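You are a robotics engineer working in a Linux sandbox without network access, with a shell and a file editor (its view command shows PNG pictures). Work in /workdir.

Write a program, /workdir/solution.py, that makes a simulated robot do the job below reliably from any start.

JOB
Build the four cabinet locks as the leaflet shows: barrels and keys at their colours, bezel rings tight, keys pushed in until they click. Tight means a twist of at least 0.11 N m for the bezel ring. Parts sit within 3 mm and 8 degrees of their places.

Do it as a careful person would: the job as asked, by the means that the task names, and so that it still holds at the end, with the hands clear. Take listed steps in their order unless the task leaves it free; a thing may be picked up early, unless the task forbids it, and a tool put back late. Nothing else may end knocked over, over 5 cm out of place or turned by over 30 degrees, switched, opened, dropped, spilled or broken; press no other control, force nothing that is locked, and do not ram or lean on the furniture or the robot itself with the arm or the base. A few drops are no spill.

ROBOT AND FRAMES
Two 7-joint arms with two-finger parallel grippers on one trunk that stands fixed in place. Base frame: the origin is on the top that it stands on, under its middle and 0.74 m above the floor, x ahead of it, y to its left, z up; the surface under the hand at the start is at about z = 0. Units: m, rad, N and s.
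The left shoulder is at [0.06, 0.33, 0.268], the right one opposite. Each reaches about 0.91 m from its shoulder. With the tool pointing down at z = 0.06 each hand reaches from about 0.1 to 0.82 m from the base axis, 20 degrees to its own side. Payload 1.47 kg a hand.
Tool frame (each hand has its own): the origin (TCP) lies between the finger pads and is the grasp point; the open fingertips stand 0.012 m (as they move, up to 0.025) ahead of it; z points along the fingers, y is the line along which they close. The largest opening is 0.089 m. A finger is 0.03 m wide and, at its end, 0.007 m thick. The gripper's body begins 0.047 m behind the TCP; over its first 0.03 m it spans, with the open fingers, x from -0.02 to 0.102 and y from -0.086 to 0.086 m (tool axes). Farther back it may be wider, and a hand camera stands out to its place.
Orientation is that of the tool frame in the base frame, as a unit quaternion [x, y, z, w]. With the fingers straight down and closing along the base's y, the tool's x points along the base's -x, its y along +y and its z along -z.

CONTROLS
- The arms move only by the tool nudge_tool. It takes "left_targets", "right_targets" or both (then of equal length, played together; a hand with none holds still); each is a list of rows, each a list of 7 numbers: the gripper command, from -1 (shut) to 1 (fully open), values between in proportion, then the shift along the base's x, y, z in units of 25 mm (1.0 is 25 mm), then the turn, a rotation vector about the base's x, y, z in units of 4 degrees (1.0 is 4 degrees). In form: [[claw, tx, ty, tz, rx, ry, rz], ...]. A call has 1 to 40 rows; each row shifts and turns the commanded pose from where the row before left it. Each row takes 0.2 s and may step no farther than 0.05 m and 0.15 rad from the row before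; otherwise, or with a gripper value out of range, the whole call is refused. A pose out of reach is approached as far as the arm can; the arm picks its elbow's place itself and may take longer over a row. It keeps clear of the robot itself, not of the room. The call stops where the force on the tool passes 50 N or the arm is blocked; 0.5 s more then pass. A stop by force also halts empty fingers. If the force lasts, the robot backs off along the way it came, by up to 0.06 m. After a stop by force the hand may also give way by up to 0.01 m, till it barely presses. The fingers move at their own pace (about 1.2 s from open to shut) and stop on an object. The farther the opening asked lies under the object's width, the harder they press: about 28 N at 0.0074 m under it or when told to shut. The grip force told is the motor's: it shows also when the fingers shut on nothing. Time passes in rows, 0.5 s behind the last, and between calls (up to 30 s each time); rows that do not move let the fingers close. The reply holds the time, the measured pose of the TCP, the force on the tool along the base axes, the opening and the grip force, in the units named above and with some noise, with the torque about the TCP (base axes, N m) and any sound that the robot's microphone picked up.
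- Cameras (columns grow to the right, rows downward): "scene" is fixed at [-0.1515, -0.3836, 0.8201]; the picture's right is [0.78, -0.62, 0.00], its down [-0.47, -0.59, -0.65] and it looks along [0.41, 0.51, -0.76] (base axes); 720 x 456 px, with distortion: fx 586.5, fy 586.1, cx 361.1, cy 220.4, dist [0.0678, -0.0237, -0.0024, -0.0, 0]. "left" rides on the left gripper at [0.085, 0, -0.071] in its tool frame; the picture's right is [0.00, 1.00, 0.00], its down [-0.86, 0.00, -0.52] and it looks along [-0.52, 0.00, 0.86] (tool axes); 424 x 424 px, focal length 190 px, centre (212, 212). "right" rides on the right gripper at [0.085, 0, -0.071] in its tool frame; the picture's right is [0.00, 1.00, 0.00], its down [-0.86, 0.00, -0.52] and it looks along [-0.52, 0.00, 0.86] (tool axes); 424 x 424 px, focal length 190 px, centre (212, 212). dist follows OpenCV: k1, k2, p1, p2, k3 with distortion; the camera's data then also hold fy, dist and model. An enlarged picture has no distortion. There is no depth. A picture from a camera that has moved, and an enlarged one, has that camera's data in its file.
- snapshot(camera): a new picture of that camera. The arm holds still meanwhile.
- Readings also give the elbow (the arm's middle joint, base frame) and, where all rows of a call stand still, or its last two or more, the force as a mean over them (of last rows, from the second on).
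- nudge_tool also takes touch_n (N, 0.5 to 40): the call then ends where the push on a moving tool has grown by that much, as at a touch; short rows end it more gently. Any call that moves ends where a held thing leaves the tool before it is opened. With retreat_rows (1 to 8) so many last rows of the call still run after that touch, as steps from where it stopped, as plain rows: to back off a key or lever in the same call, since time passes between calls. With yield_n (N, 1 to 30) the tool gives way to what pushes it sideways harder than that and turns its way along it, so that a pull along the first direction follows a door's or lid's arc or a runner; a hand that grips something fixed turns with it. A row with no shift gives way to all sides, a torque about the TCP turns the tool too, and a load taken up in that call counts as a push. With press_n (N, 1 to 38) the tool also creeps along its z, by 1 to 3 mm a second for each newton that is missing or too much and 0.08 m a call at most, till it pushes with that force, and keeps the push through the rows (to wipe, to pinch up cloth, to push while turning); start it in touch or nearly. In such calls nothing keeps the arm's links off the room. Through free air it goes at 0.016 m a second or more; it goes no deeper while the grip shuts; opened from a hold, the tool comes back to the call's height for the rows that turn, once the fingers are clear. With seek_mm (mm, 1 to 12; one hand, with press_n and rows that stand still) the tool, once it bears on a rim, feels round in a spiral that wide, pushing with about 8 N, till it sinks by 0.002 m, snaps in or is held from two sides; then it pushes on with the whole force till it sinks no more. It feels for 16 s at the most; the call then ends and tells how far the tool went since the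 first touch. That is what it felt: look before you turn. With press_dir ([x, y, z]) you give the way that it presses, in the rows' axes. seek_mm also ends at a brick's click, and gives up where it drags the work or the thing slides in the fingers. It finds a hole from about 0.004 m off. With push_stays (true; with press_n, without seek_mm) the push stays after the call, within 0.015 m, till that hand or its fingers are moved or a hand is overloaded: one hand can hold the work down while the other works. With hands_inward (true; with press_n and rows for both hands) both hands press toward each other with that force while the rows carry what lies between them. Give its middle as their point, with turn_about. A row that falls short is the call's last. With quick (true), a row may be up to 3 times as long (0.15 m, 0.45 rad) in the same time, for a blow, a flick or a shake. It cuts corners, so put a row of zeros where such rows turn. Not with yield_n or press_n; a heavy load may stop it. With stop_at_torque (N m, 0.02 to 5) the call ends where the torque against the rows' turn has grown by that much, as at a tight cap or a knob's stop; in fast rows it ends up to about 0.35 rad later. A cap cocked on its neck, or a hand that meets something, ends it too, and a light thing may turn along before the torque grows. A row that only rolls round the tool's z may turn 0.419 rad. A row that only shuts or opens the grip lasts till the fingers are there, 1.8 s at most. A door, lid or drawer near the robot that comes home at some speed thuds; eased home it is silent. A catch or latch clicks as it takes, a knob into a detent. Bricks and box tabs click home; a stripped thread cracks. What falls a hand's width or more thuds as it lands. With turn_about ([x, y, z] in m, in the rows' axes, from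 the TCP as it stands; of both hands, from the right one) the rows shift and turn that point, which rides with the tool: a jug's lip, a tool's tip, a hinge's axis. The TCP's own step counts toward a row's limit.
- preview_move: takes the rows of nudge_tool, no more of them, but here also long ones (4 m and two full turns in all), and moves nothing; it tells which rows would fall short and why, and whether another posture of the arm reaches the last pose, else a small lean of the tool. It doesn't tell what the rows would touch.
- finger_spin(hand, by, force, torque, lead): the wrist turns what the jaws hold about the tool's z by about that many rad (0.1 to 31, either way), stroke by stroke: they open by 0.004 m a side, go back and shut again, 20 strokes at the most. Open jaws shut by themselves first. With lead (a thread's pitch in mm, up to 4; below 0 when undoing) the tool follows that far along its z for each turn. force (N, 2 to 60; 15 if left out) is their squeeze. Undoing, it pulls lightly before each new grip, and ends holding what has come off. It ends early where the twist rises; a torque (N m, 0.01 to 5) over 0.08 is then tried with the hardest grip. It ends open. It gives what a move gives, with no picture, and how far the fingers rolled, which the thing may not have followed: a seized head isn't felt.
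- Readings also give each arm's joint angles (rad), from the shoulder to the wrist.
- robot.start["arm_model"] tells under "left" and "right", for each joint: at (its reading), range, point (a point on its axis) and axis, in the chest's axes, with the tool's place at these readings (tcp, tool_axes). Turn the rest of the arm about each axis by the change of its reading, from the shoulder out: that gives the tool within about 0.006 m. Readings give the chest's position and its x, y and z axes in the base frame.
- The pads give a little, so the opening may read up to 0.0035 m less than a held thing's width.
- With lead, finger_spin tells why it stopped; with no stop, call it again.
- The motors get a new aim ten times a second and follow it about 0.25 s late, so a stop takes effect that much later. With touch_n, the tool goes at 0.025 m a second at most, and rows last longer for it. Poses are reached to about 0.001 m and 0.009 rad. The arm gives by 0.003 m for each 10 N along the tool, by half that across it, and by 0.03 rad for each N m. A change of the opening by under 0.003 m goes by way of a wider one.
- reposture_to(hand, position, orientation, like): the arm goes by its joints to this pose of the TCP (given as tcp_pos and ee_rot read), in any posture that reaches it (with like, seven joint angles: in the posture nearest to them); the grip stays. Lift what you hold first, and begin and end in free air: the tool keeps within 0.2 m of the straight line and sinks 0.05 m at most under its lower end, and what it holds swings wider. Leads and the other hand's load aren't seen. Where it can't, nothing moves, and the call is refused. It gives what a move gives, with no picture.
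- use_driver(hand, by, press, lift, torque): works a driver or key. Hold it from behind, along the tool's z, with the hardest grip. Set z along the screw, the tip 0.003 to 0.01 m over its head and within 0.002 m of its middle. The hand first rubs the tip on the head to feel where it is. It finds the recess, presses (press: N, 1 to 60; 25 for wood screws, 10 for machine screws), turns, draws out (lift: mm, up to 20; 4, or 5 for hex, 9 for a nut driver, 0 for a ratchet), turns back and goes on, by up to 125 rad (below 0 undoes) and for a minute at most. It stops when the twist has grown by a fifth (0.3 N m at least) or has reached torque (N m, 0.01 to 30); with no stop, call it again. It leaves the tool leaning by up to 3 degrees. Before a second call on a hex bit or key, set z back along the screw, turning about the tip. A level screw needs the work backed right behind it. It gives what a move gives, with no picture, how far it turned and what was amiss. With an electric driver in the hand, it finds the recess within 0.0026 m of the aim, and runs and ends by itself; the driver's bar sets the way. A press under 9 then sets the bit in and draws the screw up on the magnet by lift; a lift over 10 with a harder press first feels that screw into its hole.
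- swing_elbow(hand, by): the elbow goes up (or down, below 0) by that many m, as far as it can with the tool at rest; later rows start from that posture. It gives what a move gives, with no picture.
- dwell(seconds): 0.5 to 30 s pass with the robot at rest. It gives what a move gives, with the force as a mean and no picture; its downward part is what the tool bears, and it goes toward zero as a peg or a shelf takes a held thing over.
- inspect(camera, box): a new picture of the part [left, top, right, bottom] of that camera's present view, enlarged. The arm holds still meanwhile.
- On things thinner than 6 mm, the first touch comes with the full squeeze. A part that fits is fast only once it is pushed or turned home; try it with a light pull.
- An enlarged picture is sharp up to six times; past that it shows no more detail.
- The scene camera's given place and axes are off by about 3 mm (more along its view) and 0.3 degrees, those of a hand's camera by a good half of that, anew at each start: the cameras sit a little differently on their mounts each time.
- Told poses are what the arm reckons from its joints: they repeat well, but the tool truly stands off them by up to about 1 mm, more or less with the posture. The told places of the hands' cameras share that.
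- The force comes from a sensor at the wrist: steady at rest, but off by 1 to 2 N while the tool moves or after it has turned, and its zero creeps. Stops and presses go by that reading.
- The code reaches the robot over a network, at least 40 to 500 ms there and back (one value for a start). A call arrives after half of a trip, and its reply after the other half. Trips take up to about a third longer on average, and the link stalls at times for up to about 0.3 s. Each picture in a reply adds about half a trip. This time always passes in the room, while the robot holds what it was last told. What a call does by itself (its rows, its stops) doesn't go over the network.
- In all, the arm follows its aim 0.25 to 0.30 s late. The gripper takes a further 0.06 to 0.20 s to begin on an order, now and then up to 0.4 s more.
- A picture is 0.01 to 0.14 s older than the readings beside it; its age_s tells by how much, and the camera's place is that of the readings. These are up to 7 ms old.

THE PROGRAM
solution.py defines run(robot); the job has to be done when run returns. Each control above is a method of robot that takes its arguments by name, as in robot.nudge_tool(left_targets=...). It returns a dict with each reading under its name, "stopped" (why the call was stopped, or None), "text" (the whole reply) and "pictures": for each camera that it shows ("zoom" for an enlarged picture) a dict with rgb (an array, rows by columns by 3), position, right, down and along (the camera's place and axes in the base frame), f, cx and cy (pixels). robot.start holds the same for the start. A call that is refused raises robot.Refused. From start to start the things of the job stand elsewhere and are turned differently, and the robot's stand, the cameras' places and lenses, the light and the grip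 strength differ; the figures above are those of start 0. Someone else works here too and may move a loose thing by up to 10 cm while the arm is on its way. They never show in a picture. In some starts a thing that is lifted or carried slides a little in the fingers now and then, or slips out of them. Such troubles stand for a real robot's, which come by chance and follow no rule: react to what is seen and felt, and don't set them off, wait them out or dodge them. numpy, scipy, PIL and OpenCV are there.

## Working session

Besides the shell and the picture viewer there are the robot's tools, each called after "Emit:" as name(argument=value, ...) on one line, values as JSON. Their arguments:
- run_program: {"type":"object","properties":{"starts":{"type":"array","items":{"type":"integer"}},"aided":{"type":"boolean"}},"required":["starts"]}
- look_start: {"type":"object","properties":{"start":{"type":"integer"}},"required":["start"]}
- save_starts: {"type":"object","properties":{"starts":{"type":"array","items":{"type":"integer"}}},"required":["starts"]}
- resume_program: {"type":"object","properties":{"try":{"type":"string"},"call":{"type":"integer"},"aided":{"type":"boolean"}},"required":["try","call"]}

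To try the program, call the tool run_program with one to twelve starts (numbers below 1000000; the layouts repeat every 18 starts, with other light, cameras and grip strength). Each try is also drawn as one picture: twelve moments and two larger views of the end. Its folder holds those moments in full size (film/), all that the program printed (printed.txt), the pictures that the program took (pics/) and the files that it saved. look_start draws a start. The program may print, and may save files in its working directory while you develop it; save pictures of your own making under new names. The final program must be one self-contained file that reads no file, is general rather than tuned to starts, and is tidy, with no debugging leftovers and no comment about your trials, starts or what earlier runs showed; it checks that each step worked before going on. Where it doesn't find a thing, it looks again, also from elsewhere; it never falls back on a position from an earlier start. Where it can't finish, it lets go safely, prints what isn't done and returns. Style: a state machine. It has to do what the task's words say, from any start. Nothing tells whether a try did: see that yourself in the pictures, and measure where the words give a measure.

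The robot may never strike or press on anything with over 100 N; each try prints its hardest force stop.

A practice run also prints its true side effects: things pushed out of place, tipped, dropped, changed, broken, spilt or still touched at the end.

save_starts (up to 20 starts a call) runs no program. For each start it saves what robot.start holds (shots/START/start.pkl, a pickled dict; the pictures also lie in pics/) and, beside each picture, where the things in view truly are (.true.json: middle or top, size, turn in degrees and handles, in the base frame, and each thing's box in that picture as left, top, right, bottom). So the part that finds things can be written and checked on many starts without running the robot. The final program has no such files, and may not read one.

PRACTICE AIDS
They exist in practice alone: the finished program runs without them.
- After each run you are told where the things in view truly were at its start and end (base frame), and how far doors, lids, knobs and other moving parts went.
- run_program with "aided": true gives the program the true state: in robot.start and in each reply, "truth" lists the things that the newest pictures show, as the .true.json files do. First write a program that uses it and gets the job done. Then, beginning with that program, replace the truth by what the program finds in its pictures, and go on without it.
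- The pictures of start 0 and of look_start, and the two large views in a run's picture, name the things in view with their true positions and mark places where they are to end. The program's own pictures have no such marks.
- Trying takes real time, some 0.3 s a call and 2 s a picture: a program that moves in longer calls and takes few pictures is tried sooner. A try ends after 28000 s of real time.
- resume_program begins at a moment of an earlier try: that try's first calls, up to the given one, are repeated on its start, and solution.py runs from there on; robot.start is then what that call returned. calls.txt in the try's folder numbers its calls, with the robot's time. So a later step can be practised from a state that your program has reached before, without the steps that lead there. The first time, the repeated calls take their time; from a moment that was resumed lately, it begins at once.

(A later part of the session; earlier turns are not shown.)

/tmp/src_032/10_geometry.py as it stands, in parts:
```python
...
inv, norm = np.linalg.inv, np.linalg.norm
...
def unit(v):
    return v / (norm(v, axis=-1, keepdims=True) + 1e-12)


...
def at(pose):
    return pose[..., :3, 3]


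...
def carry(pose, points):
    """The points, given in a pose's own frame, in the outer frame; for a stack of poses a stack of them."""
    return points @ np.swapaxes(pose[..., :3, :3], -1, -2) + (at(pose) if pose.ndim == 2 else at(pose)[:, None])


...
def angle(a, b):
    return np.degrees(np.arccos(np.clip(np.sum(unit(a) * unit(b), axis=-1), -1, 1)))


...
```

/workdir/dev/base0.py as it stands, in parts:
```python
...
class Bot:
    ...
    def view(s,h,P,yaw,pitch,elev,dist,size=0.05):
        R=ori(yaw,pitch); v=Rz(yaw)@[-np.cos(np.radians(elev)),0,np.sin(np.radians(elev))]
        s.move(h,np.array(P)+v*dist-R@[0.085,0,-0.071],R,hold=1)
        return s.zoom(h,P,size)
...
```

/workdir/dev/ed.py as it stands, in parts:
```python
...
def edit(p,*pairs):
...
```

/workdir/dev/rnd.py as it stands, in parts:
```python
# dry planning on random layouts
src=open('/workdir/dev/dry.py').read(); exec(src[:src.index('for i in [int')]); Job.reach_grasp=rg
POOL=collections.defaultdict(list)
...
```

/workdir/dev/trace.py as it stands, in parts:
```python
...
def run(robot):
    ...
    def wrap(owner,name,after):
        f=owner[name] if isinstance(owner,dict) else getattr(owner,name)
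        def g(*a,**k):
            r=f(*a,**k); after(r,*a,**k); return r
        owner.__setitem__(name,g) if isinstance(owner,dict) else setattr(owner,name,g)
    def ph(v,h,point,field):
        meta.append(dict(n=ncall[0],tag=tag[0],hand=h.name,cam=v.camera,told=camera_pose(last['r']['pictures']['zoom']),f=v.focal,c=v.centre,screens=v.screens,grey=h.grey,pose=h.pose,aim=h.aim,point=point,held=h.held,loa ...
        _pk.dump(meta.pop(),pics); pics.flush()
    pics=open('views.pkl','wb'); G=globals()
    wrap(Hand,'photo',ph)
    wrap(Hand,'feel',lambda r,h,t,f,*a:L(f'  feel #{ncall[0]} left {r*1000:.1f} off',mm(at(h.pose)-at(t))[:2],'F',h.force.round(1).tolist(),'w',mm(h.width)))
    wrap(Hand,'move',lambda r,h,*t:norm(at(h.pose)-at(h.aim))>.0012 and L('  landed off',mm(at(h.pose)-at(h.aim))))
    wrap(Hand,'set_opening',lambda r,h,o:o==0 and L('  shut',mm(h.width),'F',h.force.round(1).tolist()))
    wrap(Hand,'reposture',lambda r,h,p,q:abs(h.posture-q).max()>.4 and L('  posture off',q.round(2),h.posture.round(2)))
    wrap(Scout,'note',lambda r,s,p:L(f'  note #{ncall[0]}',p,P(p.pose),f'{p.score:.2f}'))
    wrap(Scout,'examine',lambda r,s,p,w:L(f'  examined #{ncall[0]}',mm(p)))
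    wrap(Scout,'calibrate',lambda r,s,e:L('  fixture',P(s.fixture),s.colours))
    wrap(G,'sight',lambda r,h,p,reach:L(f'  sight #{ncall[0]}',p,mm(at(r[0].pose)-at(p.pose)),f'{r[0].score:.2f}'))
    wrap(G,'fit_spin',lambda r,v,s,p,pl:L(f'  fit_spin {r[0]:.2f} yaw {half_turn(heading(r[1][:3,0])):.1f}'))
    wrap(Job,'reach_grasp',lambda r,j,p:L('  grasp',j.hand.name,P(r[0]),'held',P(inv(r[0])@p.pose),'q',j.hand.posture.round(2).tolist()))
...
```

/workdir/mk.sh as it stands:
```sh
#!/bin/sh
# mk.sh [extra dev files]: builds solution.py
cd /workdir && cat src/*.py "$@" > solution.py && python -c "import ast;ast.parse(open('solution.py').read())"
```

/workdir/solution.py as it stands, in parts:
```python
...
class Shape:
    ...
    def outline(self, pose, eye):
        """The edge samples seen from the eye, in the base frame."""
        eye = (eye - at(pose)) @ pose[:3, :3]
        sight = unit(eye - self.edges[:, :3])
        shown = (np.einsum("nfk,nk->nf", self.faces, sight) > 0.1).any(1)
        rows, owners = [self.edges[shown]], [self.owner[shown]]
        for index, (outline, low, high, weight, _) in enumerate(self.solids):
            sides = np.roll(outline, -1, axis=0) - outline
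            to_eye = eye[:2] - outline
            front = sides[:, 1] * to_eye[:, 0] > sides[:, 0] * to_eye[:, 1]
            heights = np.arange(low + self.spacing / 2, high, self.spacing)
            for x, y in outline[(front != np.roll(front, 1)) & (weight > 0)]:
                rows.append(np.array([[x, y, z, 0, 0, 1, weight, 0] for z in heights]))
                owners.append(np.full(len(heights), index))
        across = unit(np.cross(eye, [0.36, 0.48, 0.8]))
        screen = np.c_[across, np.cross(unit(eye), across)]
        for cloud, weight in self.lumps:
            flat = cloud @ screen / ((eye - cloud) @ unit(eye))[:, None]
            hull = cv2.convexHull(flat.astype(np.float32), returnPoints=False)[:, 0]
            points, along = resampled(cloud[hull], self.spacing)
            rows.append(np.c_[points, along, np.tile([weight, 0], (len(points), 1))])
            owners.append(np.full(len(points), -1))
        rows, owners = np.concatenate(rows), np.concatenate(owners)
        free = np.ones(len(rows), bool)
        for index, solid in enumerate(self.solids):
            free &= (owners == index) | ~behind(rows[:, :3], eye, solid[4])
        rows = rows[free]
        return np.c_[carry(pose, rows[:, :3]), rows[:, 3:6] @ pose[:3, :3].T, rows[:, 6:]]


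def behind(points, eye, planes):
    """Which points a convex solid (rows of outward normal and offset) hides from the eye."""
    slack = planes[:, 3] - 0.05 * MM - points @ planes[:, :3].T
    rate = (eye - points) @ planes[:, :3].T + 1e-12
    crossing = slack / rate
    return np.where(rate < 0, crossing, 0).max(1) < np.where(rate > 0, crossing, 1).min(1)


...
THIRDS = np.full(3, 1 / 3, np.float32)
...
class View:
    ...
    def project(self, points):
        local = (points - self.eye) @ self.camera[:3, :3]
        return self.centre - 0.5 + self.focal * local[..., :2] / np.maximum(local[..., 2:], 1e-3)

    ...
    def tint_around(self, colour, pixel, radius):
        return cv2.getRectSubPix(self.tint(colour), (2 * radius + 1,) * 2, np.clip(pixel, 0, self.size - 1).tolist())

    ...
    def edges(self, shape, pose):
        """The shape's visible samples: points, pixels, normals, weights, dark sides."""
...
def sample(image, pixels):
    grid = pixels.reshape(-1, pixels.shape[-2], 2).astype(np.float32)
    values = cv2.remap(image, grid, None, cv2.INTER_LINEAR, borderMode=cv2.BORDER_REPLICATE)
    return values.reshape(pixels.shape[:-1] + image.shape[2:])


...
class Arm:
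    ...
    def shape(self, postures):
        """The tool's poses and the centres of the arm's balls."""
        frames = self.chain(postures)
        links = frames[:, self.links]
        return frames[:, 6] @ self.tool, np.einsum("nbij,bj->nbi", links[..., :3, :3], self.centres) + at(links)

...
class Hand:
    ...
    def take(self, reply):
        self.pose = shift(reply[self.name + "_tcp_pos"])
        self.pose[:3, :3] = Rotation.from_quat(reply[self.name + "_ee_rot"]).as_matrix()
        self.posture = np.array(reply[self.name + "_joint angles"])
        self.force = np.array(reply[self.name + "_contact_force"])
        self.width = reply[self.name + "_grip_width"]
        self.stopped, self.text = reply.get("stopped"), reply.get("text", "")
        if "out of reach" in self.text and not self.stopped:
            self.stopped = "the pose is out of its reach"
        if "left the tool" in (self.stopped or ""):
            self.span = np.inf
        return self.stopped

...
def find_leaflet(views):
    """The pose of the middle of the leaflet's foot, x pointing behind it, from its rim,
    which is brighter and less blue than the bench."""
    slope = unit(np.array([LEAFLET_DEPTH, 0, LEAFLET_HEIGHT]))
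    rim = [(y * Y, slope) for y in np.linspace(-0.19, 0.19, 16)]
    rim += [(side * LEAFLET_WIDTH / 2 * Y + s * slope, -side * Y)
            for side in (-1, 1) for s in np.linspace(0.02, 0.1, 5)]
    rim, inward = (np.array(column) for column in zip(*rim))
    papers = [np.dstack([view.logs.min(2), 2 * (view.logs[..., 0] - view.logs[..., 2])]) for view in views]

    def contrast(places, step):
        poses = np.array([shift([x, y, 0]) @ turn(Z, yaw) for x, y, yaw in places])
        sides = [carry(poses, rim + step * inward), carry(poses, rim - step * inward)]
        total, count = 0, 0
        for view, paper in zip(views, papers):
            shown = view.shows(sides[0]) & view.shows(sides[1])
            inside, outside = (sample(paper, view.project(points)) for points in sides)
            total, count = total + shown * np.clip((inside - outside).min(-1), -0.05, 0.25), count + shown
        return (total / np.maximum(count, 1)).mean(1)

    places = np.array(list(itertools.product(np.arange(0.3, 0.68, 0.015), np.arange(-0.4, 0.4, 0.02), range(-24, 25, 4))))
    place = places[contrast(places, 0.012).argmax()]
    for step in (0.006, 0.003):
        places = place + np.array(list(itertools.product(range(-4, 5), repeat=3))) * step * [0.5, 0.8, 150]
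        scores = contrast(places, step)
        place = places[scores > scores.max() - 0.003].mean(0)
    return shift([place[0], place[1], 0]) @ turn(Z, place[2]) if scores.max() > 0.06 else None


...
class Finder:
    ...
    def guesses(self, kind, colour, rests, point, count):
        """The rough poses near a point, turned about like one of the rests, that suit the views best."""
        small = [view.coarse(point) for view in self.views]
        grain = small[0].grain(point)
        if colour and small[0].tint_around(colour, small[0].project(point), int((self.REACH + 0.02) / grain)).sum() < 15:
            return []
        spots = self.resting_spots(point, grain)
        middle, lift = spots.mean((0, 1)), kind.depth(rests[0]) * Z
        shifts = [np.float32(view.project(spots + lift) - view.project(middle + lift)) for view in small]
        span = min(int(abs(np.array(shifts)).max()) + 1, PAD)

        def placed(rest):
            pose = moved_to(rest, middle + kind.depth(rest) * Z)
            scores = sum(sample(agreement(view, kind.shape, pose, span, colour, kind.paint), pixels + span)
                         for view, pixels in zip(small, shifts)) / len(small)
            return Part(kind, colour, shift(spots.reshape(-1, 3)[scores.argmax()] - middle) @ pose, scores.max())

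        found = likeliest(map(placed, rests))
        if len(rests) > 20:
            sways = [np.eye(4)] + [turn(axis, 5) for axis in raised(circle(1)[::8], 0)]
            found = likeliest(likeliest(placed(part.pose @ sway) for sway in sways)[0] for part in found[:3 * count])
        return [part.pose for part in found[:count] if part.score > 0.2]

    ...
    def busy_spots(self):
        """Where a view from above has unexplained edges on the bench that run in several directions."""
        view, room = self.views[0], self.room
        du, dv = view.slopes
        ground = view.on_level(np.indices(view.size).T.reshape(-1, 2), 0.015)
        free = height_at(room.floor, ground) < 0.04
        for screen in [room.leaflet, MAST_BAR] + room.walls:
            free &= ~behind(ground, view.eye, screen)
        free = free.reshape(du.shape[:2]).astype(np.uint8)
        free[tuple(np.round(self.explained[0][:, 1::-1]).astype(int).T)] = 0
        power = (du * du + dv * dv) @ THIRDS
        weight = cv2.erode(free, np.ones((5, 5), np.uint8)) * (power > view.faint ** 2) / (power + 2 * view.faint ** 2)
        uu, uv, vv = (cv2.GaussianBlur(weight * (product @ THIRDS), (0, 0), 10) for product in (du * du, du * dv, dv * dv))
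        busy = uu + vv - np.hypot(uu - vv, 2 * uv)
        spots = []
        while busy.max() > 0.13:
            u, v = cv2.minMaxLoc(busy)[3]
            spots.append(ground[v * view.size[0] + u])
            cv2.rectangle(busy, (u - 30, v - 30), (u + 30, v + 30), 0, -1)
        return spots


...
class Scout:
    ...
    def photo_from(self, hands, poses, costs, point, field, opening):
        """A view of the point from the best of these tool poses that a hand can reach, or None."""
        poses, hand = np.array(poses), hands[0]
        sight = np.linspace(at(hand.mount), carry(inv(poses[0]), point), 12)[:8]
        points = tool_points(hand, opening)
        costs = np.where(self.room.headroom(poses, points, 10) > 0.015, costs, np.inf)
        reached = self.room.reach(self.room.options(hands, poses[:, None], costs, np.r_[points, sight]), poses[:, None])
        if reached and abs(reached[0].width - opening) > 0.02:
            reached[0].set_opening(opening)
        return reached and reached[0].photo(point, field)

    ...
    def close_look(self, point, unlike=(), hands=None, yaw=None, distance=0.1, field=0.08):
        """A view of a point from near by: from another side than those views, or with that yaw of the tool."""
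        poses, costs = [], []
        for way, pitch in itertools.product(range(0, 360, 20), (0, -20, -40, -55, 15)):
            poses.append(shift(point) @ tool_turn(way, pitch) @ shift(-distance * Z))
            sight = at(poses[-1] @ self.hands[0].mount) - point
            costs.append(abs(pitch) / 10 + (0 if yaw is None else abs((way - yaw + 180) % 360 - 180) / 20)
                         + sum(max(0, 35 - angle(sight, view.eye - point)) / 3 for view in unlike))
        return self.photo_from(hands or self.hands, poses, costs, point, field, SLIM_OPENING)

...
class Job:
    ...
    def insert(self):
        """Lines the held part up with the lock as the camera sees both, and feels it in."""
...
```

```bash
cd /workdir; python - <<'E'
import sys; sys.path.insert(0,'/workdir/dev'); from ed import edit
edit('60',("""    places = np.array(list(itertools.product(np.arange(0.3, 0.68, 0.015), np.arange(-0.4, 0.4, 0.02), range(-24, 25, 4))))
""","""    ranges = np.arange(0.3, 0.68, 0.015), np.arange(-0.4, 0.4, 0.02), range(-24, 25, 4)
    places = np.array(list(itertools.product(*ranges)))
"""))
edit('70',("""        if colour and small[0].tint_around(colour, small[0].project(point), int((self.REACH + 0.02) / grain)).sum() < 15:
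""","""        radius = int((self.REACH + 0.02) / grain)
        if colour and small[0].tint_around(colour, small[0].project(point), radius).sum() < 15:
"""),("""        uu, uv, vv = (cv2.GaussianBlur(weight * (product @ THIRDS), (0, 0), 10) for product in (du * du, du * dv, dv * dv))
""","""        uu, uv, vv = (cv2.GaussianBlur(weight * (product @ THIRDS), (0, 0), 10)
                      for product in (du * du, du * dv, dv * dv))
"""))
edit('40',("""        self.force = np.array(reply[self.name + "_contact_force"])
""",""))
edit('20',("""    crossing = slack / rate
    return np.where(rate < 0, crossing, 0).max(1) < np.where(rate > 0, crossing, 1).min(1)""","""    reached = slack / rate
    return np.where(rate < 0, reached, 0).max(1) < np.where(rate > 0, reached, 1).min(1)"""))
edit('30',("""    grid = pixels.reshape(-1, pixels.shape[-2], 2).astype(np.float32)
    values = cv2.remap(image, grid, None,""","""    spots = pixels.reshape(-1, pixels.shape[-2], 2).astype(np.float32)
    values = cv2.remap(image, spots, None,"""))
edit('80',("""        sight = np.linspace(at(hand.mount), carry(inv(poses[0]), point), 12)[:8]
""","""        ray = np.linspace(at(hand.mount), carry(inv(poses[0]), point), 12)[:8]
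"""),("np.r_[points, sight]","np.r_[points, ray]"),
("""            sight = at(poses[-1] @ self.hands[0].mount) - point
""","""            ray = at(poses[-1] @ self.hands[0].mount) - point
"""),("35 - angle(sight, view.eye - point)","35 - angle(ray, view.eye - point)"))
edit('20',("""        sight = unit(eye - self.edges[:, :3])
        shown = (np.einsum("nfk,nk->nf", self.faces, sight) > 0.1).any(1)""","""        rays = unit(eye - self.edges[:, :3])
        shown = (np.einsum("nfk,nk->nf", self.faces, rays) > 0.1).any(1)"""))
edit('dev/trace.py',("    wrap(Hand,'photo',ph)\n","    wrap(Hand,'photo',ph)\n    wrap(Hand,'take',lambda r,h,rep:setattr(h,'force',np.array(rep[h.name+'_contact_force'])))\n"))
E
python -m pyflakes src/10_geometry.py 2>&1 | head -3; ./mk.sh; python -m pyflakes solution.py; awk 'length>120' solution.py; cat dev/dryall.sh; ls runs 2>/dev/null | tail -12; ls; grep -h "landed off" */032*/trace.txt | head -30
```

```text
python3.13: No module named pyflakes
#!/bin/sh
cd /workdir; timeout 500 python dev/dry.py 0 1 2 3 4 5 6 7 8 > /tmp/a2.txt 2>&1 & timeout 500 python dev/dry.py 9 10 11 12 13 14 15 16 17 > /tmp/b2.txt 2>&1; wait
cat /tmp/a2.txt /tmp/b2.txt | sed 's/ [0-9.]*s$//; s/] [0-9]* moves.*//' > /tmp/o2; diff /tmp/o1 /tmp/o2 | cut -c1-110; grep -c "4, 4, 4, 4" /tmp/o2
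031_start16
031_start17
031_start2
032_start126
032_start128
032_start130
032_start133
032_start135
032_start138
032_start140
032_start141
033_start141
dev
mk.sh
mont.py
pics
runs
shots
solution.py
src
start0
  684   513   landed off [-0.2, 0.6, -1.1]
 1232   926   landed off [0.6, 1.2, 0.2]
 1692  1298   landed off [0.1, -0.2, 1.3]
  457   303   landed off [-0.1, -0.5, -1.2]
 1683  1227   landed off [-0.3, 0.4, -1.4]
 1850  1340   landed off [-0.2, -0.1, -1.4]
  993   800   landed off [1.0, 0.3, 1.4]
 1382  1094   landed off [0.1, -0.8, 0.9]
  635   453   landed off [-0.9, 0.4, -0.7]
  707   508   landed off [-0.6, 0.9, -0.8]
  771   604   landed off [-0.1, -0.1, 1.5]
  875   695   landed off [-0.8, 0.4, 0.9]
  263   193   landed off [-0.1, 1.0, 0.8]
  558   392   landed off [-0.2, 0.7, -1.1]
  732   517   landed off [-0.7, -0.1, -1.0]
 1369   986   landed off [-1.1, 0.2, 0.6]
 1529  1113   landed off [-0.1, 0.3, -1.2]
  573   410   landed off [3.8, -3.2, 0.4]
  575   411   landed off [3.2, -2.8, -0.5]
  584   417   landed off [4.0, -2.3, 0.1]
python3.13: No module named pyflakes
```

```bash
cd /workdir; python - <<'E'
import ast,collections,re
s=open('solution.py').read(); t=ast.parse(s)
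loads=collections.Counter(); 
for n in ast.walk(t):
    if isinstance(n,ast.Name) and isinstance(n.ctx,ast.Load): loads[n.id]+=1
    if isinstance(n,ast.Attribute) and isinstance(n.ctx,ast.Load): loads[n.attr]+=1
for n in ast.walk(t):
    if isinstance(n,(ast.FunctionDef,ast.ClassDef)) and not loads[n.name]: print('def',n.name)
    if isinstance(n,ast.Name) and isinstance(n.ctx,ast.Store) and not loads[n.id] and n.id!='_': print('var',n.id,n.lineno)
    if isinstance(n,ast.Attribute) and isinstance(n.ctx,ast.Store) and not loads[n.attr]: print('attr',n.attr,n.lineno)
for f in ast.walk(t):
    if isinstance(f,ast.FunctionDef):
        L={n.id for n in ast.walk(f) if isinstance(n,ast.Name) and isinstance(n.ctx,ast.Load)}
        S={n.id for n in ast.walk(f) if isinstance(n,ast.Name) and isinstance(n.ctx,ast.Store)}|{a.arg for a in f.args.args}
        u=S-L-{'_','self'}
        if u: print(f.name,u)
E
pkill -f dev/rnd.py; cat /tmp/a.txt | tail -3; dev/dryall.sh; ./mk.sh; md5sum solution.py
```

```text
def __init__
def __init__
def __init__
def __init__
def __init__
def __init__
def __init__
def __str__
def __init__
def __init__
def __init__
def __init__
def survey
def choose
def search
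def pick
def drag
def set_aside
def insert
def straighten
def tighten
def press_home
def check
def recover
def finish
3 L14 True
4 L13 True
5 L12 True
10,11c10,12
<     housing [327.   1.  14.] tilt 99 right tooltilt 24 pitch -75 [ 1.4  0.  19.6] 0.028
<     aside housing [ 430. -140.   17.]
---
>     housing [327.   1.  14.] tilt 99 left tooltilt 24 pitch -75 [-21.5   0.   27.1] 0.021
>     aside housing [410. 120.  17.]
>     housing [127. -10.  17.] tilt 0 right tooltilt 8 pitch 8 [ 2.2  0.  30.8] 0.021
43c44
<     bezel ring [139. 388.   7.] tilt 0 left tooltilt 30 pitch 30 [ 2.3  0.  27.7] 0.0286
---
>     bezel ring [139. 388.   7.] tilt 0 left tooltilt 30 pitch 30 [ 2.3 -0.  26.9] 0.0286
61,62c62,63
<     housing [78. 15. 17.] tilt 0 left tooltilt 30 pitch 30 [-0.7 -0.  15.7] 0.028
<     aside housing [210. -60.  17.]
---
>     housing [78. 15. 17.] tilt 0 right tooltilt 60 pitch -60 [-4.7  0.  16.2] 0.028
>     aside housing [430.   0.  17.]
87c88
<     bezel ring [123. 261.   7.] tilt 0 right tooltilt 22 pitch 22 [-4.3  0.  28. ] 0.0286
---
>     bezel ring [123. 261.   7.] tilt 0 right tooltilt 22 pitch 22 [-4.3  0.  27.2] 0.0286
18
28a81d131fc40bbbf0e28df65d46a14c  solution.py
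```

Emit:
run_program(starts=[145,147,149,150,152,154,155,157,160,161,146,159])

```text
start 145: the program ran to its end; ended at 1302 s after 808 calls; force stops 0; side effects: none; picture: runs/034_start145/film.png
truly, at the start (base frame, m): lock housing middle [0.417, 0.067, 0.018], turned 27.0 degrees; red barrel middle [0.338, -0.1, 0.027], turned 165.0 degrees; lock housing middle [0.464, 0.129, 0.018], turned 78.0 degrees; yellow barrel middle [0.185, -0.163, 0.017], turned 45.0 degrees; lock housing middle [0.236, 0.061, 0.018], turned 27.0 degrees; green barrel middle [0.468, -0.075, 0.017], turned -114.0 degrees; lock housing middle [0.396, 0.001, 0.018], turned 43.0 degrees; blue barrel middle [0.299, -0.207, 0.025], turned -90.0 degrees; bezel ring middle [0.233, 0.332, 0.007], turned -6.0 degrees; red key middle [0.299, -0.266, 0.033], turned -90.0 degrees; bezel ring middle [0.364, 0.262, 0.015], turned -87.0 degrees; yellow key middle [0.407, -0.266, 0.033], turned -90.0 degrees; bezel ring middle [0.314, 0.386, 0.007], turned -16.0 degrees; green key middle [0.245, -0.266, 0.033], turned -90.0 degrees; bezel ring middle [0.5, 0.278, 0.007], turned -167.0 degrees; blue key middle [0.353, -0.266, 0.033], turned -90.0 degrees
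truly, at the end (base frame, m): lock housing middle [0.296, 0.026, 0.028], turned 88.0 degrees; red barrel middle [0.296, 0.082, 0.032], turned -90.0 degrees; lock housing middle [0.296, -0.086, 0.028], turned 86.0 degrees; lock housing middle [0.296, 0.082, 0.028], turned 88.0 degrees; green barrel middle [0.296, -0.03, 0.032], turned -91.0 degrees; lock housing middle [0.296, -0.03, 0.028], turned 87.0 degrees; blue barrel middle [0.296, -0.086, 0.032], turned -94.0 degrees; bezel ring middle [0.296, 0.026, 0.045], turned -67.0 degrees; red key middle [0.296, 0.082, 0.049], turned -90.0 degrees; bezel ring middle [0.296, 0.082, 0.045], turned -132.0 degrees; yellow key middle [0.297, 0.027, 0.049], turned -90.0 degrees; bezel ring middle [0.296, -0.086, 0.045], turned -111.0 degrees; green key middle [0.296, -0.03, 0.049], turned -90.0 degrees; bezel ring middle [0.296, -0.03, 0.045], turned 123.0 degrees; blue key middle [0.296, -0.086, 0.049], turned -93.0 degrees; cabinet lock leaflet middle [0.62, -0.026, 0.133], turned -93.0 degrees

start 147: the program ran to its end; ended at 1231 s after 765 calls; force stops 0; side effects: none; picture: runs/034_start147/film.png
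truly, at the start (base frame, m): lock housing middle [0.396, 0.059, 0.018], turned 114.0 degrees; red barrel middle [0.388, -0.101, 0.017], turned 170.0 degrees; lock housing middle [0.151, 0.093, 0.018], turned 139.0 degrees; yellow barrel middle [0.18, -0.001, 0.017], turned 39.0 degrees; lock housing middle [0.276, 0.34, 0.026], turned 61.0 degrees; green barrel middle [0.382, -0.032, 0.017], turned -77.0 degrees; lock housing middle [0.232, 0.005, 0.018], turned -139.0 degrees; blue barrel middle [0.423, -0.009, 0.017], turned 60.0 degrees; bezel ring middle [0.072, 0.098, 0.007], turned 18.0 degrees; red key middle [0.299, -0.216, 0.033], turned -90.0 degrees; bezel ring middle [0.429, 0.145, 0.007], turned -172.0 degrees; yellow key middle [0.407, -0.216, 0.033], turned -90.0 degrees; bezel ring middle [0.295, 0.26, 0.015], turned -95.0 degrees; green key middle [0.245, -0.216, 0.033], turned -90.0 degrees; bezel ring middle [0.438, 0.211, 0.011], turned -64.0 degrees; blue key middle [0.353, -0.216, 0.033], turned -90.0 degrees
truly, at the end (base frame, m): lock housing middle [0.296, 0.076, 0.028], turned 86.0 degrees; red barrel middle [0.296, 0.132, 0.032], turned -90.0 degrees; lock housing middle [0.296, 0.02, 0.028], turned 87.0 degrees; lock housing middle [0.296, -0.036, 0.028], turned 86.0 degrees; green barrel middle [0.296, 0.02, 0.032], turned -93.0 degrees; lock housing middle [0.296, 0.133, 0.028], turned -93.0 degrees; blue barrel middle [0.296, -0.036, 0.032], turned 88.0 degrees; bezel ring middle [0.296, -0.036, 0.045], turned 4.0 degrees; red key middle [0.297, 0.132, 0.049], turned -90.0 degrees; bezel ring middle [0.296, 0.076, 0.045], turned 167.0 degrees; yellow key middle [0.296, 0.076, 0.049], turned -90.0 degrees; bezel ring middle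 [0.296, 0.133, 0.045], turned -122.0 degrees; green key middle [0.297, 0.02, 0.049], turned -93.0 degrees; bezel ring middle [0.296, 0.02, 0.045], turned -77.0 degrees; blue key middle [0.297, -0.036, 0.049], turned -91.0 degrees; cabinet lock leaflet middle [0.606, 0.049, 0.133], turned -94.0 degrees

start 149: the program ran to its end; ended at 1808 s after 840 calls; force stops 0; side effects: none; picture: runs/034_start149/film.png
truly, at the start (base frame, m): lock housing middle [0.238, -0.07, 0.018], turned -46.0 degrees; red barrel middle [0.197, -0.157, 0.017], turned -70.0 degrees; lock housing middle [0.457, 0.317, 0.018], turned -37.0 degrees; yellow barrel middle [0.238, -0.237, 0.025], turned -25.0 degrees; lock housing middle [0.4, -0.009, 0.018], turned -168.0 degrees; green barrel middle [0.41, -0.187, 0.017], turned -160.0 degrees; lock housing middle [0.107, 0.195, 0.018], turned -161.0 degrees; blue barrel middle [0.309, -0.107, 0.027], turned 114.0 degrees; bezel ring middle [0.25, 0.241, 0.015], turned 80.0 degrees; red key middle [0.299, -0.316, 0.033], turned -90.0 degrees; bezel ring middle [0.351, 0.327, 0.007], turned 168.0 degrees; yellow key middle [0.407, -0.316, 0.033], turned -90.0 degrees; bezel ring middle [0.327, 0.177, 0.015], turned -70.0 degrees; green key middle [0.245, -0.316, 0.033], turned -90.0 degrees; bezel ring middle [0.559, 0.158, 0.007], turned -9.0 degrees; blue key middle [0.353, -0.316, 0.033], turned -90.0 degrees
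truly, at the end (base frame, m): lock housing middle [0.296, 0.032, 0.028], turned -92.0 degrees; lock housing middle [0.296, -0.08, 0.028], turned -93.0 degrees; lock housing middle [0.296, -0.024, 0.028], turned -93.0 degrees; green barrel middle [0.296, -0.08, 0.032], turned -91.0 degrees; lock housing middle [0.296, -0.135, 0.028], turned 86.0 degrees; blue barrel middle [0.296, -0.135, 0.032], turned 90.0 degrees; bezel ring middle [0.296, -0.024, 0.045], turned 43.0 degrees; red key middle [0.297, 0.031, 0.049], turned -93.0 degrees; bezel ring middle [0.296, -0.135, 0.045], turned 101.0 degrees; yellow key middle [0.296, -0.024, 0.049], turned -90.0 degrees; bezel ring middle [0.296, 0.032, 0.045], turned -89.0 degrees; green key middle [0.297, -0.08, 0.049], turned -91.0 degrees; bezel ring middle [0.296, -0.08, 0.045], turned -53.0 degrees; blue key middle [0.297, -0.135, 0.049], turned -90.0 degrees; cabinet lock leaflet middle [0.604, -0.127, 0.133], turned -89.0 degrees

start 150: the program ran to its end; ended at 1817 s after 920 calls; force stops 0; side effects: none; picture: runs/034_start150/film.png
truly, at the start (base frame, m): lock housing middle [0.098, 0.204, 0.018], turned 107.0 degrees; red barrel middle [0.441, -0.098, 0.017], turned 23.0 degrees; lock housing middle [0.5, 0.228, 0.018], turned 51.0 degrees; yellow barrel middle [0.16, -0.088, 0.017], turned -40.0 degrees; lock housing middle [0.47, 0.297, 0.018], turned -39.0 degrees; green barrel middle [0.454, -0.189, 0.017], turned -28.0 degrees; lock housing middle [0.438, -0.143, 0.018], turned -94.0 degrees; blue barrel middle [0.301, -0.165, 0.027], turned -109.0 degrees; bezel ring middle [0.288, 0.192, 0.015], turned -86.0 degrees; red key middle [0.299, -0.316, 0.033], turned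 -90.0 degrees; bezel ring middle [0.192, -0.03, 0.007], turned 82.0 degrees; yellow key middle [0.407, -0.316, 0.033], turned -90.0 degrees; bezel ring middle [0.399, 0.183, 0.015], turned -179.0 degrees; green key middle [0.245, -0.316, 0.033], turned -90.0 degrees; bezel ring middle [0.396, 0.008, 0.007], turned 33.0 degrees; blue key middle [0.353, -0.316, 0.033], turned -90.0 degrees
truly, at the end (base frame, m): lock housing middle [0.296, -0.08, 0.028], turned 86.0 degrees; red barrel middle [0.296, 0.032, 0.032], turned -90.0 degrees; lock housing middle [0.296, -0.024, 0.028], turned 86.0 degrees; lock housing middle [0.296, -0.135, 0.028], turned -94.0 degrees; green barrel middle [0.296, -0.08, 0.032], turned -92.0 degrees; lock housing middle [0.296, 0.032, 0.028], turned -94.0 degrees; blue barrel middle [0.296, -0.135, 0.032], turned -91.0 degrees; bezel ring middle [0.296, -0.08, 0.045], turned -126.0 degrees; red key middle [0.297, 0.032, 0.049], turned -90.0 degrees; bezel ring middle [0.296, -0.024, 0.045], turned 75.0 degrees; yellow key middle [0.297, -0.023, 0.049], turned -91.0 degrees; bezel ring middle [0.296, -0.135, 0.045], turned 148.0 degrees; green key middle [0.297, -0.08, 0.049], turned -92.0 degrees; bezel ring middle [0.296, 0.032, 0.045], turned 42.0 degrees; blue key middle [0.297, -0.135, 0.049], turned -91.0 degrees; cabinet lock leaflet middle [0.599, -0.045, 0.133], turned -93.0 degrees

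start 152: the program ran to its end; ended at 3198 s after 1706 calls; force stops 0; side effects: none; picture: runs/034_start152/film.png
truly, at the start (base frame, m): lock housing middle [0.367, 0.103, 0.018], turned 99.0 degrees; red barrel middle [0.293, -0.142, 0.025], turned 86.0 degrees; lock housing middle [0.148, 0.159, 0.018], turned -90.0 degrees; yellow barrel middle [0.098, 0.046, 0.017], turned -134.0 degrees; lock housing middle [0.193, -0.087, 0.018], turned -86.0 degrees; green barrel middle [0.332, -0.16, 0.025], turned -152.0 degrees; lock housing middle [0.304, -0.028, 0.018], turned -109.0 degrees; blue barrel middle [0.228, -0.178, 0.025], turned 157.0 degrees; bezel ring middle [0.139, 0.388, 0.007], turned -115.0 degrees; red key middle [0.249, -0.216, 0.033], turned -90.0 degrees; bezel ring middle [0.226, 0.237, 0.015], turned 117.0 degrees; yellow key middle [0.357, -0.216, 0.033], turned -90.0 degrees; bezel ring middle [0.254, 0.296, 0.015], turned 56.0 degrees; green key middle [0.195, -0.216, 0.033], turned -90.0 degrees; bezel ring middle [0.383, 0.221, 0.012], turned -29.0 degrees; blue key middle [0.303, -0.216, 0.033], turned -90.0 degrees
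truly, at the end (base frame, m): lock housing middle [0.246, -0.036, 0.028], turned 91.0 degrees; lock housing middle [0.246, 0.02, 0.028], turned -92.0 degrees; yellow barrel middle [0.246, 0.076, 0.032], turned 90.0 degrees; lock housing middle [0.246, 0.076, 0.028], turned -93.0 degrees; green barrel middle [0.246, 0.02, 0.032], turned -93.0 degrees; blue barrel middle [0.246, -0.036, 0.032], turned 90.0 degrees; red key middle [0.247, 0.133, 0.049], turned -90.0 degrees; bezel ring middle [0.246, 0.132, 0.045], turned 105.0 degrees; yellow key middle [0.247, 0.076, 0.049], turned -90.0 degrees; bezel ring middle [0.246, 0.02, 0.045], turned 0.0 degrees; green key middle [0.247, 0.02, 0.049], turned -93.0 degrees; bezel ring middle [0.246, 0.076, 0.045], turned 7.0 degrees; blue key middle [0.303, -0.216, 0.033], turned -90.0 degrees; cabinet lock leaflet middle [0.585, 0.107, 0.133], turned -92.0 degrees
Not done: the blue lock lacks its bezel ring, key (the bezel ring was not found).

start 154: the program ran to its end; ended at 1490 s after 778 calls; force stops 0; side effects: none; picture: runs/034_start154/film.png
truly, at the start (base frame, m): lock housing middle [0.254, -0.109, 0.028], turned 104.0 degrees; red barrel middle [0.353, -0.257, 0.025], turned -90.0 degrees; lock housing middle [0.224, 0.082, 0.018], turned 45.0 degrees; yellow barrel middle [0.173, -0.071, 0.017], turned 103.0 degrees; lock housing middle [0.125, 0.244, 0.018], turned -117.0 degrees; green barrel middle [0.559, -0.254, 0.017], turned -155.0 degrees; lock housing middle [0.431, -0.159, 0.018], turned -21.0 degrees; blue barrel middle [0.386, -0.166, 0.017], turned -101.0 degrees; bezel ring middle [0.217, 0.164, 0.015], turned -4.0 degrees; red key middle [0.299, -0.316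, 0.033], turned -90.0 degrees; bezel ring middle [0.18, 0.255, 0.007], turned 161.0 degrees; yellow key middle [0.407, -0.316, 0.033], turned -90.0 degrees; bezel ring middle [0.275, 0.2, 0.015], turned -105.0 degrees; green key middle [0.245, -0.316, 0.033], turned -90.0 degrees; bezel ring middle [0.289, 0.304, 0.007], turned 121.0 degrees; blue key middle [0.353, -0.316, 0.033], turned -90.0 degrees
truly, at the end (base frame, m): lock housing middle [0.296, 0.032, 0.028], turned 86.0 degrees; red barrel middle [0.296, 0.031, 0.032], turned -91.0 degrees; lock housing middle [0.296, -0.024, 0.028], turned 86.0 degrees; lock housing middle [0.296, -0.136, 0.028], turned -92.0 degrees; green barrel middle [0.296, -0.08, 0.032], turned -88.0 degrees; lock housing middle [0.296, -0.08, 0.028], turned -94.0 degrees; blue barrel middle [0.296, -0.135, 0.032], turned -90.0 degrees; bezel ring middle [0.296, 0.032, 0.045], turned -12.0 degrees; red key middle [0.297, 0.031, 0.049], turned -90.0 degrees; bezel ring middle [0.296, -0.08, 0.045], turned 145.0 degrees; yellow key middle [0.297, -0.024, 0.049], turned -91.0 degrees; bezel ring middle [0.296, -0.024, 0.045], turned -126.0 degrees; green key middle [0.297, -0.08, 0.049], turned -89.0 degrees; bezel ring middle [0.296, -0.136, 0.045], turned 62.0 degrees; blue key middle [0.297, -0.135, 0.049], turned -91.0 degrees; cabinet lock leaflet middle [0.591, 0.002, 0.133], turned -96.0 degrees

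start 155: the program ran to its end; ended at 1311 s after 804 calls; force stops 0; side effects: none; picture: runs/034_start155/film.png
truly, at the start (base frame, m): lock housing middle [0.159, 0.122, 0.018], turned 118.0 degrees; red barrel middle [0.45, -0.117, 0.017], turned 58.0 degrees; lock housing middle [0.164, -0.061, 0.018], turned 134.0 degrees; yellow barrel middle [0.375, -0.204, 0.025], turned -90.0 degrees; lock housing middle [0.411, -0.015, 0.018], turned -143.0 degrees; green barrel middle [0.474, -0.293, 0.017], turned 143.0 degrees; lock housing middle [0.397, -0.081, 0.018], turned -110.0 degrees; blue barrel middle [0.216, -0.153, 0.017], turned 103.0 degrees; bezel ring middle [0.235, 0.295, 0.015], turned -82.0 degrees; red key middle [0.299, -0.266, 0.033], turned -90.0 degrees; bezel ring middle [0.378, 0.246, 0.015], turned -134.0 degrees; yellow key middle [0.407, -0.266, 0.033], turned -90.0 degrees; bezel ring middle [0.402, 0.354, 0.007], turned -179.0 degrees; green key middle [0.245, -0.266, 0.033], turned -90.0 degrees; bezel ring middle [0.423, 0.119, 0.007], turned 90.0 degrees; blue key middle [0.353, -0.266, 0.033], turned -90.0 degrees
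truly, at the end (base frame, m): lock housing middle [0.296, -0.085, 0.028], turned 88.0 degrees; red barrel middle [0.296, 0.082, 0.032], turned 90.0 degrees; lock housing middle [0.296, -0.03, 0.028], turned -92.0 degrees; yellow barrel middle [0.296, 0.025, 0.032], turned -89.0 degrees; lock housing middle [0.296, 0.026, 0.028], turned -93.0 degrees; green barrel middle [0.296, -0.03, 0.032], turned -89.0 degrees; lock housing middle [0.296, 0.082, 0.028], turned -94.0 degrees; blue barrel middle [0.296, -0.085, 0.032], turned 90.0 degrees; bezel ring middle [0.296, -0.03, 0.045], turned -126.0 degrees; red key middle [0.296, 0.082, 0.049], turned -90.0 degrees; bezel ring middle [0.296, 0.026, 0.045], turned -156.0 degrees; yellow key middle [0.297, 0.026, 0.049], turned -90.0 degrees; bezel ring middle [0.296, -0.085, 0.045], turned 116.0 degrees; green key middle [0.297, -0.03, 0.049], turned -89.0 degrees; bezel ring middle [0.296, 0.082, 0.045], turned 93.0 degrees; blue key middle [0.296, -0.085, 0.049], turned -90.0 degrees

start 157: the program ran to its end; ended at 1529 s after 860 calls; force stops 0; side effects: none; picture: runs/034_start157/film.png
truly, at the start (base frame, m): lock housing middle [0.356, 0.344, 0.026], turned -61.0 degrees; red barrel middle [0.267, -0.141, 0.025], turned 71.0 degrees; lock housing middle [0.149, 0.035, 0.018], turned -147.0 degrees; yellow barrel middle [0.228, -0.129, 0.025], turned -138.0 degrees; lock housing middle [0.435, 0.066, 0.018], turned 164.0 degrees; green barrel middle [0.365, -0.187, 0.025], turned 135.0 degrees; lock housing middle [0.204, 0.019, 0.018], turned -133.0 degrees; blue barrel middle [0.302, -0.064, 0.027], turned 52.0 degrees; bezel ring middle [0.061, 0.215, 0.007], turned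 66.0 degrees; red key middle [0.299, -0.216, 0.033], turned -90.0 degrees; bezel ring middle [0.282, 0.225, 0.015], turned 131.0 degrees; yellow key middle [0.407, -0.216, 0.033], turned -90.0 degrees; bezel ring middle [0.391, 0.21, 0.012], turned -89.0 degrees; green key middle [0.245, -0.216, 0.033], turned -90.0 degrees; bezel ring middle [0.511, 0.316, 0.007], turned -92.0 degrees; blue key middle [0.353, -0.216, 0.033], turned -90.0 degrees
truly, at the end (base frame, m): lock housing middle [0.296, -0.036, 0.028], turned -94.0 degrees; lock housing middle [0.296, 0.02, 0.028], turned -92.0 degrees; lock housing middle [0.296, 0.077, 0.028], turned 86.0 degrees; green barrel middle [0.296, 0.02, 0.032], turned 89.0 degrees; lock housing middle [0.296, 0.132, 0.028], turned -94.0 degrees; blue barrel middle [0.296, -0.037, 0.032], turned -88.0 degrees; bezel ring middle [0.296, 0.02, 0.045], turned 84.0 degrees; red key middle [0.297, 0.131, 0.049], turned -94.0 degrees; bezel ring middle [0.296, 0.132, 0.045], turned 138.0 degrees; yellow key middle [0.297, 0.077, 0.049], turned -90.0 degrees; bezel ring middle [0.296, 0.077, 0.045], turned -94.0 degrees; green key middle [0.297, 0.02, 0.049], turned -90.0 degrees; bezel ring middle [0.296, -0.036, 0.045], turned -155.0 degrees; blue key middle [0.297, -0.036, 0.049], turned -90.0 degrees; cabinet lock leaflet middle [0.604, 0.03, 0.133], turned -90.0 degrees

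start 160: the program ran to its end; ended at 1422 s after 782 calls; force stops 0; side effects: none; picture: runs/034_start160/film.png
truly, at the start (base frame, m): lock housing middle [0.222, 0.241, 0.026], turned -24.0 degrees; red barrel middle [0.37, -0.267, 0.025], turned 83.0 degrees; lock housing middle [0.107, 0.087, 0.018], turned -102.0 degrees; yellow barrel middle [0.182, -0.157, 0.017], turned -51.0 degrees; lock housing middle [0.509, 0.203, 0.018], turned -49.0 degrees; green barrel middle [0.449, -0.155, 0.017], turned 96.0 degrees; lock housing middle [0.165, -0.013, 0.018], turned -169.0 degrees; blue barrel middle [0.262, -0.149, 0.027], turned 28.0 degrees; bezel ring middle [0.121, 0.193, 0.007], turned -109.0 degrees; red key middle [0.299, -0.316, 0.033], turned -90.0 degrees; bezel ring middle [0.325, 0.175, 0.015], turned -42.0 degrees; yellow key middle [0.407, -0.316, 0.033], turned -90.0 degrees; bezel ring middle [0.382, 0.213, 0.015], turned 177.0 degrees; green key middle [0.245, -0.316, 0.033], turned -90.0 degrees; bezel ring middle [0.451, 0.165, 0.011], turned 149.0 degrees; blue key middle [0.353, -0.316, 0.033], turned -90.0 degrees
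truly, at the end (base frame, m): lock housing middle [0.296, -0.08, 0.028], turned -93.0 degrees; lock housing middle [0.296, -0.023, 0.028], turned -94.0 degrees; lock housing middle [0.296, -0.136, 0.028], turned -93.0 degrees; green barrel middle [0.296, -0.08, 0.032], turned 89.0 degrees; lock housing middle [0.296, 0.032, 0.028], turned -93.0 degrees; blue barrel middle [0.296, -0.136, 0.032], turned 88.0 degrees; bezel ring middle [0.296, -0.136, 0.045], turned -35.0 degrees; red key middle [0.297, 0.033, 0.049], turned -89.0 degrees; bezel ring middle [0.296, 0.032, 0.045], turned -68.0 degrees; yellow key middle [0.297, -0.023, 0.049], turned -92.0 degrees; bezel ring middle [0.296, -0.023, 0.045], turned 136.0 degrees; green key middle [0.297, -0.08, 0.049], turned -90.0 degrees; bezel ring middle [0.296, -0.08, 0.045], turned 103.0 degrees; blue key middle [0.297, -0.136, 0.049], turned -92.0 degrees; cabinet lock leaflet middle [0.581, -0.142, 0.133], turned -89.0 degrees

start 161: the program ran to its end; ended at 1245 s after 758 calls; force stops 0; side effects: none; picture: runs/034_start161/film.png
truly, at the start (base frame, m): lock housing middle [0.305, 0.048, 0.028], turned 25.0 degrees; red barrel middle [0.398, 0.016, 0.017], turned -100.0 degrees; lock housing middle [0.431, 0.393, 0.018], turned 4.0 degrees; yellow barrel middle [0.207, -0.096, 0.017], turned -157.0 degrees; lock housing middle [0.399, 0.263, 0.026], turned -95.0 degrees; green barrel middle [0.397, -0.055, 0.017], turned 162.0 degrees; lock housing middle [0.171, -0.018, 0.018], turned 140.0 degrees; blue barrel middle [0.268, -0.151, 0.025], turned -168.0 degrees; bezel ring middle [0.123, 0.261, 0.007], turned -111.0 degrees; red key middle [0.299, -0.216, 0.033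], turned -90.0 degrees; bezel ring middle [0.318, 0.262, 0.015], turned -96.0 degrees; yellow key middle [0.407, -0.216, 0.033], turned -90.0 degrees; bezel ring middle [0.333, 0.315, 0.015], turned -90.0 degrees; green key middle [0.245, -0.216, 0.033], turned -90.0 degrees; bezel ring middle [0.442, 0.142, 0.007], turned 152.0 degrees; blue key middle [0.353, -0.216, 0.033], turned -90.0 degrees
truly, at the end (base frame, m): lock housing middle [0.296, 0.132, 0.028], turned 87.0 degrees; red barrel middle [0.296, 0.132, 0.032], turned -89.0 degrees; lock housing middle [0.296, -0.036, 0.028], turned -92.0 degrees; lock housing middle [0.296, 0.02, 0.028], turned -92.0 degrees; green barrel middle [0.296, 0.019, 0.032], turned 88.0 degrees; lock housing middle [0.296, 0.077, 0.028], turned 86.0 degrees; blue barrel middle [0.296, -0.036, 0.032], turned -91.0 degrees; bezel ring middle [0.296, -0.036, 0.045], turned -31.0 degrees; red key middle [0.297, 0.132, 0.049], turned -89.0 degrees; bezel ring middle [0.296, 0.132, 0.045], turned -125.0 degrees; yellow key middle [0.297, 0.076, 0.049], turned -92.0 degrees; bezel ring middle [0.296, 0.02, 0.045], turned -161.0 degrees; green key middle [0.297, 0.019, 0.049], turned -91.0 degrees; bezel ring middle [0.296, 0.077, 0.045], turned 115.0 degrees; blue key middle [0.297, -0.036, 0.049], turned -90.0 degrees; cabinet lock leaflet middle [0.59, 0.052, 0.133], turned -94.0 degrees

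start 146: the program ran to its end; ended at 1580 s after 885 calls; force stops 0; side effects: none; picture: runs/034_start146/film.png
truly, at the start (base frame, m): lock housing middle [0.357, 0.109, 0.018], turned -5.0 degrees; red barrel middle [0.336, -0.085, 0.017], turned 74.0 degrees; lock housing middle [0.153, 0.163, 0.018], turned 21.0 degrees; yellow barrel middle [0.21, -0.124, 0.025], turned 106.0 degrees; lock housing middle [0.328, 0.002, 0.013], turned 90.0 degrees; green barrel middle [0.384, -0.078, 0.017], turned -57.0 degrees; lock housing middle [0.127, -0.01, 0.018], turned 48.0 degrees; blue barrel middle [0.249, -0.157, 0.025], turned -90.0 degrees; bezel ring middle [0.065, 0.134, 0.007], turned 144.0 degrees; red key middle [0.249, -0.216, 0.033], turned -90.0 degrees; bezel ring middle [0.329, 0.248, 0.015], turned -40.0 degrees; yellow key middle [0.357, -0.216, 0.033], turned -90.0 degrees; bezel ring middle [0.272, 0.384, 0.007], turned 122.0 degrees; green key middle [0.195, -0.216, 0.033], turned -90.0 degrees; bezel ring middle [0.388, 0.306, 0.015], turned 160.0 degrees; blue key middle [0.303, -0.216, 0.033], turned -90.0 degrees
truly, at the end (base frame, m): lock housing middle [0.246, 0.077, 0.028], turned 87.0 degrees; red barrel middle [0.246, 0.132, 0.032], turned 89.0 degrees; lock housing middle [0.246, 0.132, 0.028], turned 86.0 degrees; lock housing middle [0.246, -0.036, 0.028], turned 87.0 degrees; green barrel middle [0.246, 0.02, 0.032], turned 90.0 degrees; lock housing middle [0.246, 0.02, 0.028], turned 87.0 degrees; blue barrel middle [0.246, -0.037, 0.032], turned -91.0 degrees; bezel ring middle [0.246, 0.077, 0.045], turned 168.0 degrees; red key middle [0.247, 0.132, 0.049], turned -90.0 degrees;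 bezel ring middle [0.246, 0.132, 0.045], turned -67.0 degrees; yellow key middle [0.247, 0.077, 0.049], turned -90.0 degrees; bezel ring middle [0.246, -0.036, 0.045], turned 67.0 degrees; green key middle [0.247, 0.02, 0.049], turned -90.0 degrees; bezel ring middle [0.246, 0.02, 0.045], turned 102.0 degrees; blue key middle [0.246, -0.037, 0.049], turned -90.0 degrees; cabinet lock leaflet middle [0.562, 0.136, 0.133], turned -90.0 degrees

start 159: the program ran to its end; ended at 1499 s after 789 calls; force stops 0; side effects: none; picture: runs/034_start159/film.png
truly, at the start (base frame, m): lock housing middle [0.341, 0.12, 0.018], turned 43.0 degrees; red barrel middle [0.353, -0.104, 0.017], turned -171.0 degrees; lock housing middle [0.308, 0.371, 0.018], turned 176.0 degrees; yellow barrel middle [0.083, -0.217, 0.017], turned 42.0 degrees; green barrel middle [0.405, -0.161, 0.017], turned 164.0 degrees; lock housing middle [0.351, 0.059, 0.018], turned 67.0 degrees; blue barrel middle [0.271, -0.211, 0.025], turned -63.0 degrees; bezel ring middle [0.148, 0.183, 0.011], turned -63.0 degrees; red key middle [0.249, -0.266, 0.033], turned -90.0 degrees; bezel ring middle [0.211, 0.207, 0.015], turned 67.0 degrees; yellow key middle [0.357, -0.266, 0.033], turned -90.0 degrees; bezel ring middle [0.43, 0.302, 0.007], turned -22.0 degrees; green key middle [0.195, -0.266, 0.033], turned -90.0 degrees; bezel ring middle [0.375, 0.304, 0.012], turned -20.0 degrees; blue key middle [0.303, -0.266, 0.033], turned -90.0 degrees; cabinet lock leaflet middle [0.575, -0.017, 0.133], turned -91.0 degrees
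truly, at the end (base frame, m): lock housing middle [0.246, 0.083, 0.028], turned -92.0 degrees; red barrel middle [0.246, 0.082, 0.032], turned 90.0 degrees; lock housing middle [0.246, -0.085, 0.028], turned 86.0 degrees; lock housing middle [0.246, -0.03, 0.028], turned -94.0 degrees; green barrel middle [0.246, -0.03, 0.032], turned -93.0 degrees; lock housing middle [0.246, 0.027, 0.028], turned 86.0 degrees; blue barrel middle [0.246, -0.085, 0.032], turned -91.0 degrees; bezel ring middle [0.246, 0.027, 0.045], turned 173.0 degrees; red key middle [0.247, 0.082, 0.049], turned -90.0 degrees; bezel ring middle [0.246, 0.083, 0.045], turned 91.0 degrees; yellow key middle [0.246, 0.027, 0.049], turned -90.0 degrees; bezel ring middle [0.246, -0.085, 0.045], turned -85.0 degrees; green key middle [0.247, -0.03, 0.049], turned -94.0 degrees; bezel ring middle [0.246, -0.03, 0.045], turned -130.0 degrees; blue key middle [0.246, -0.085, 0.049], turned -90.0 degrees; cabinet lock leaflet middle [0.575, -0.017, 0.133], turned -91.0 degrees
```

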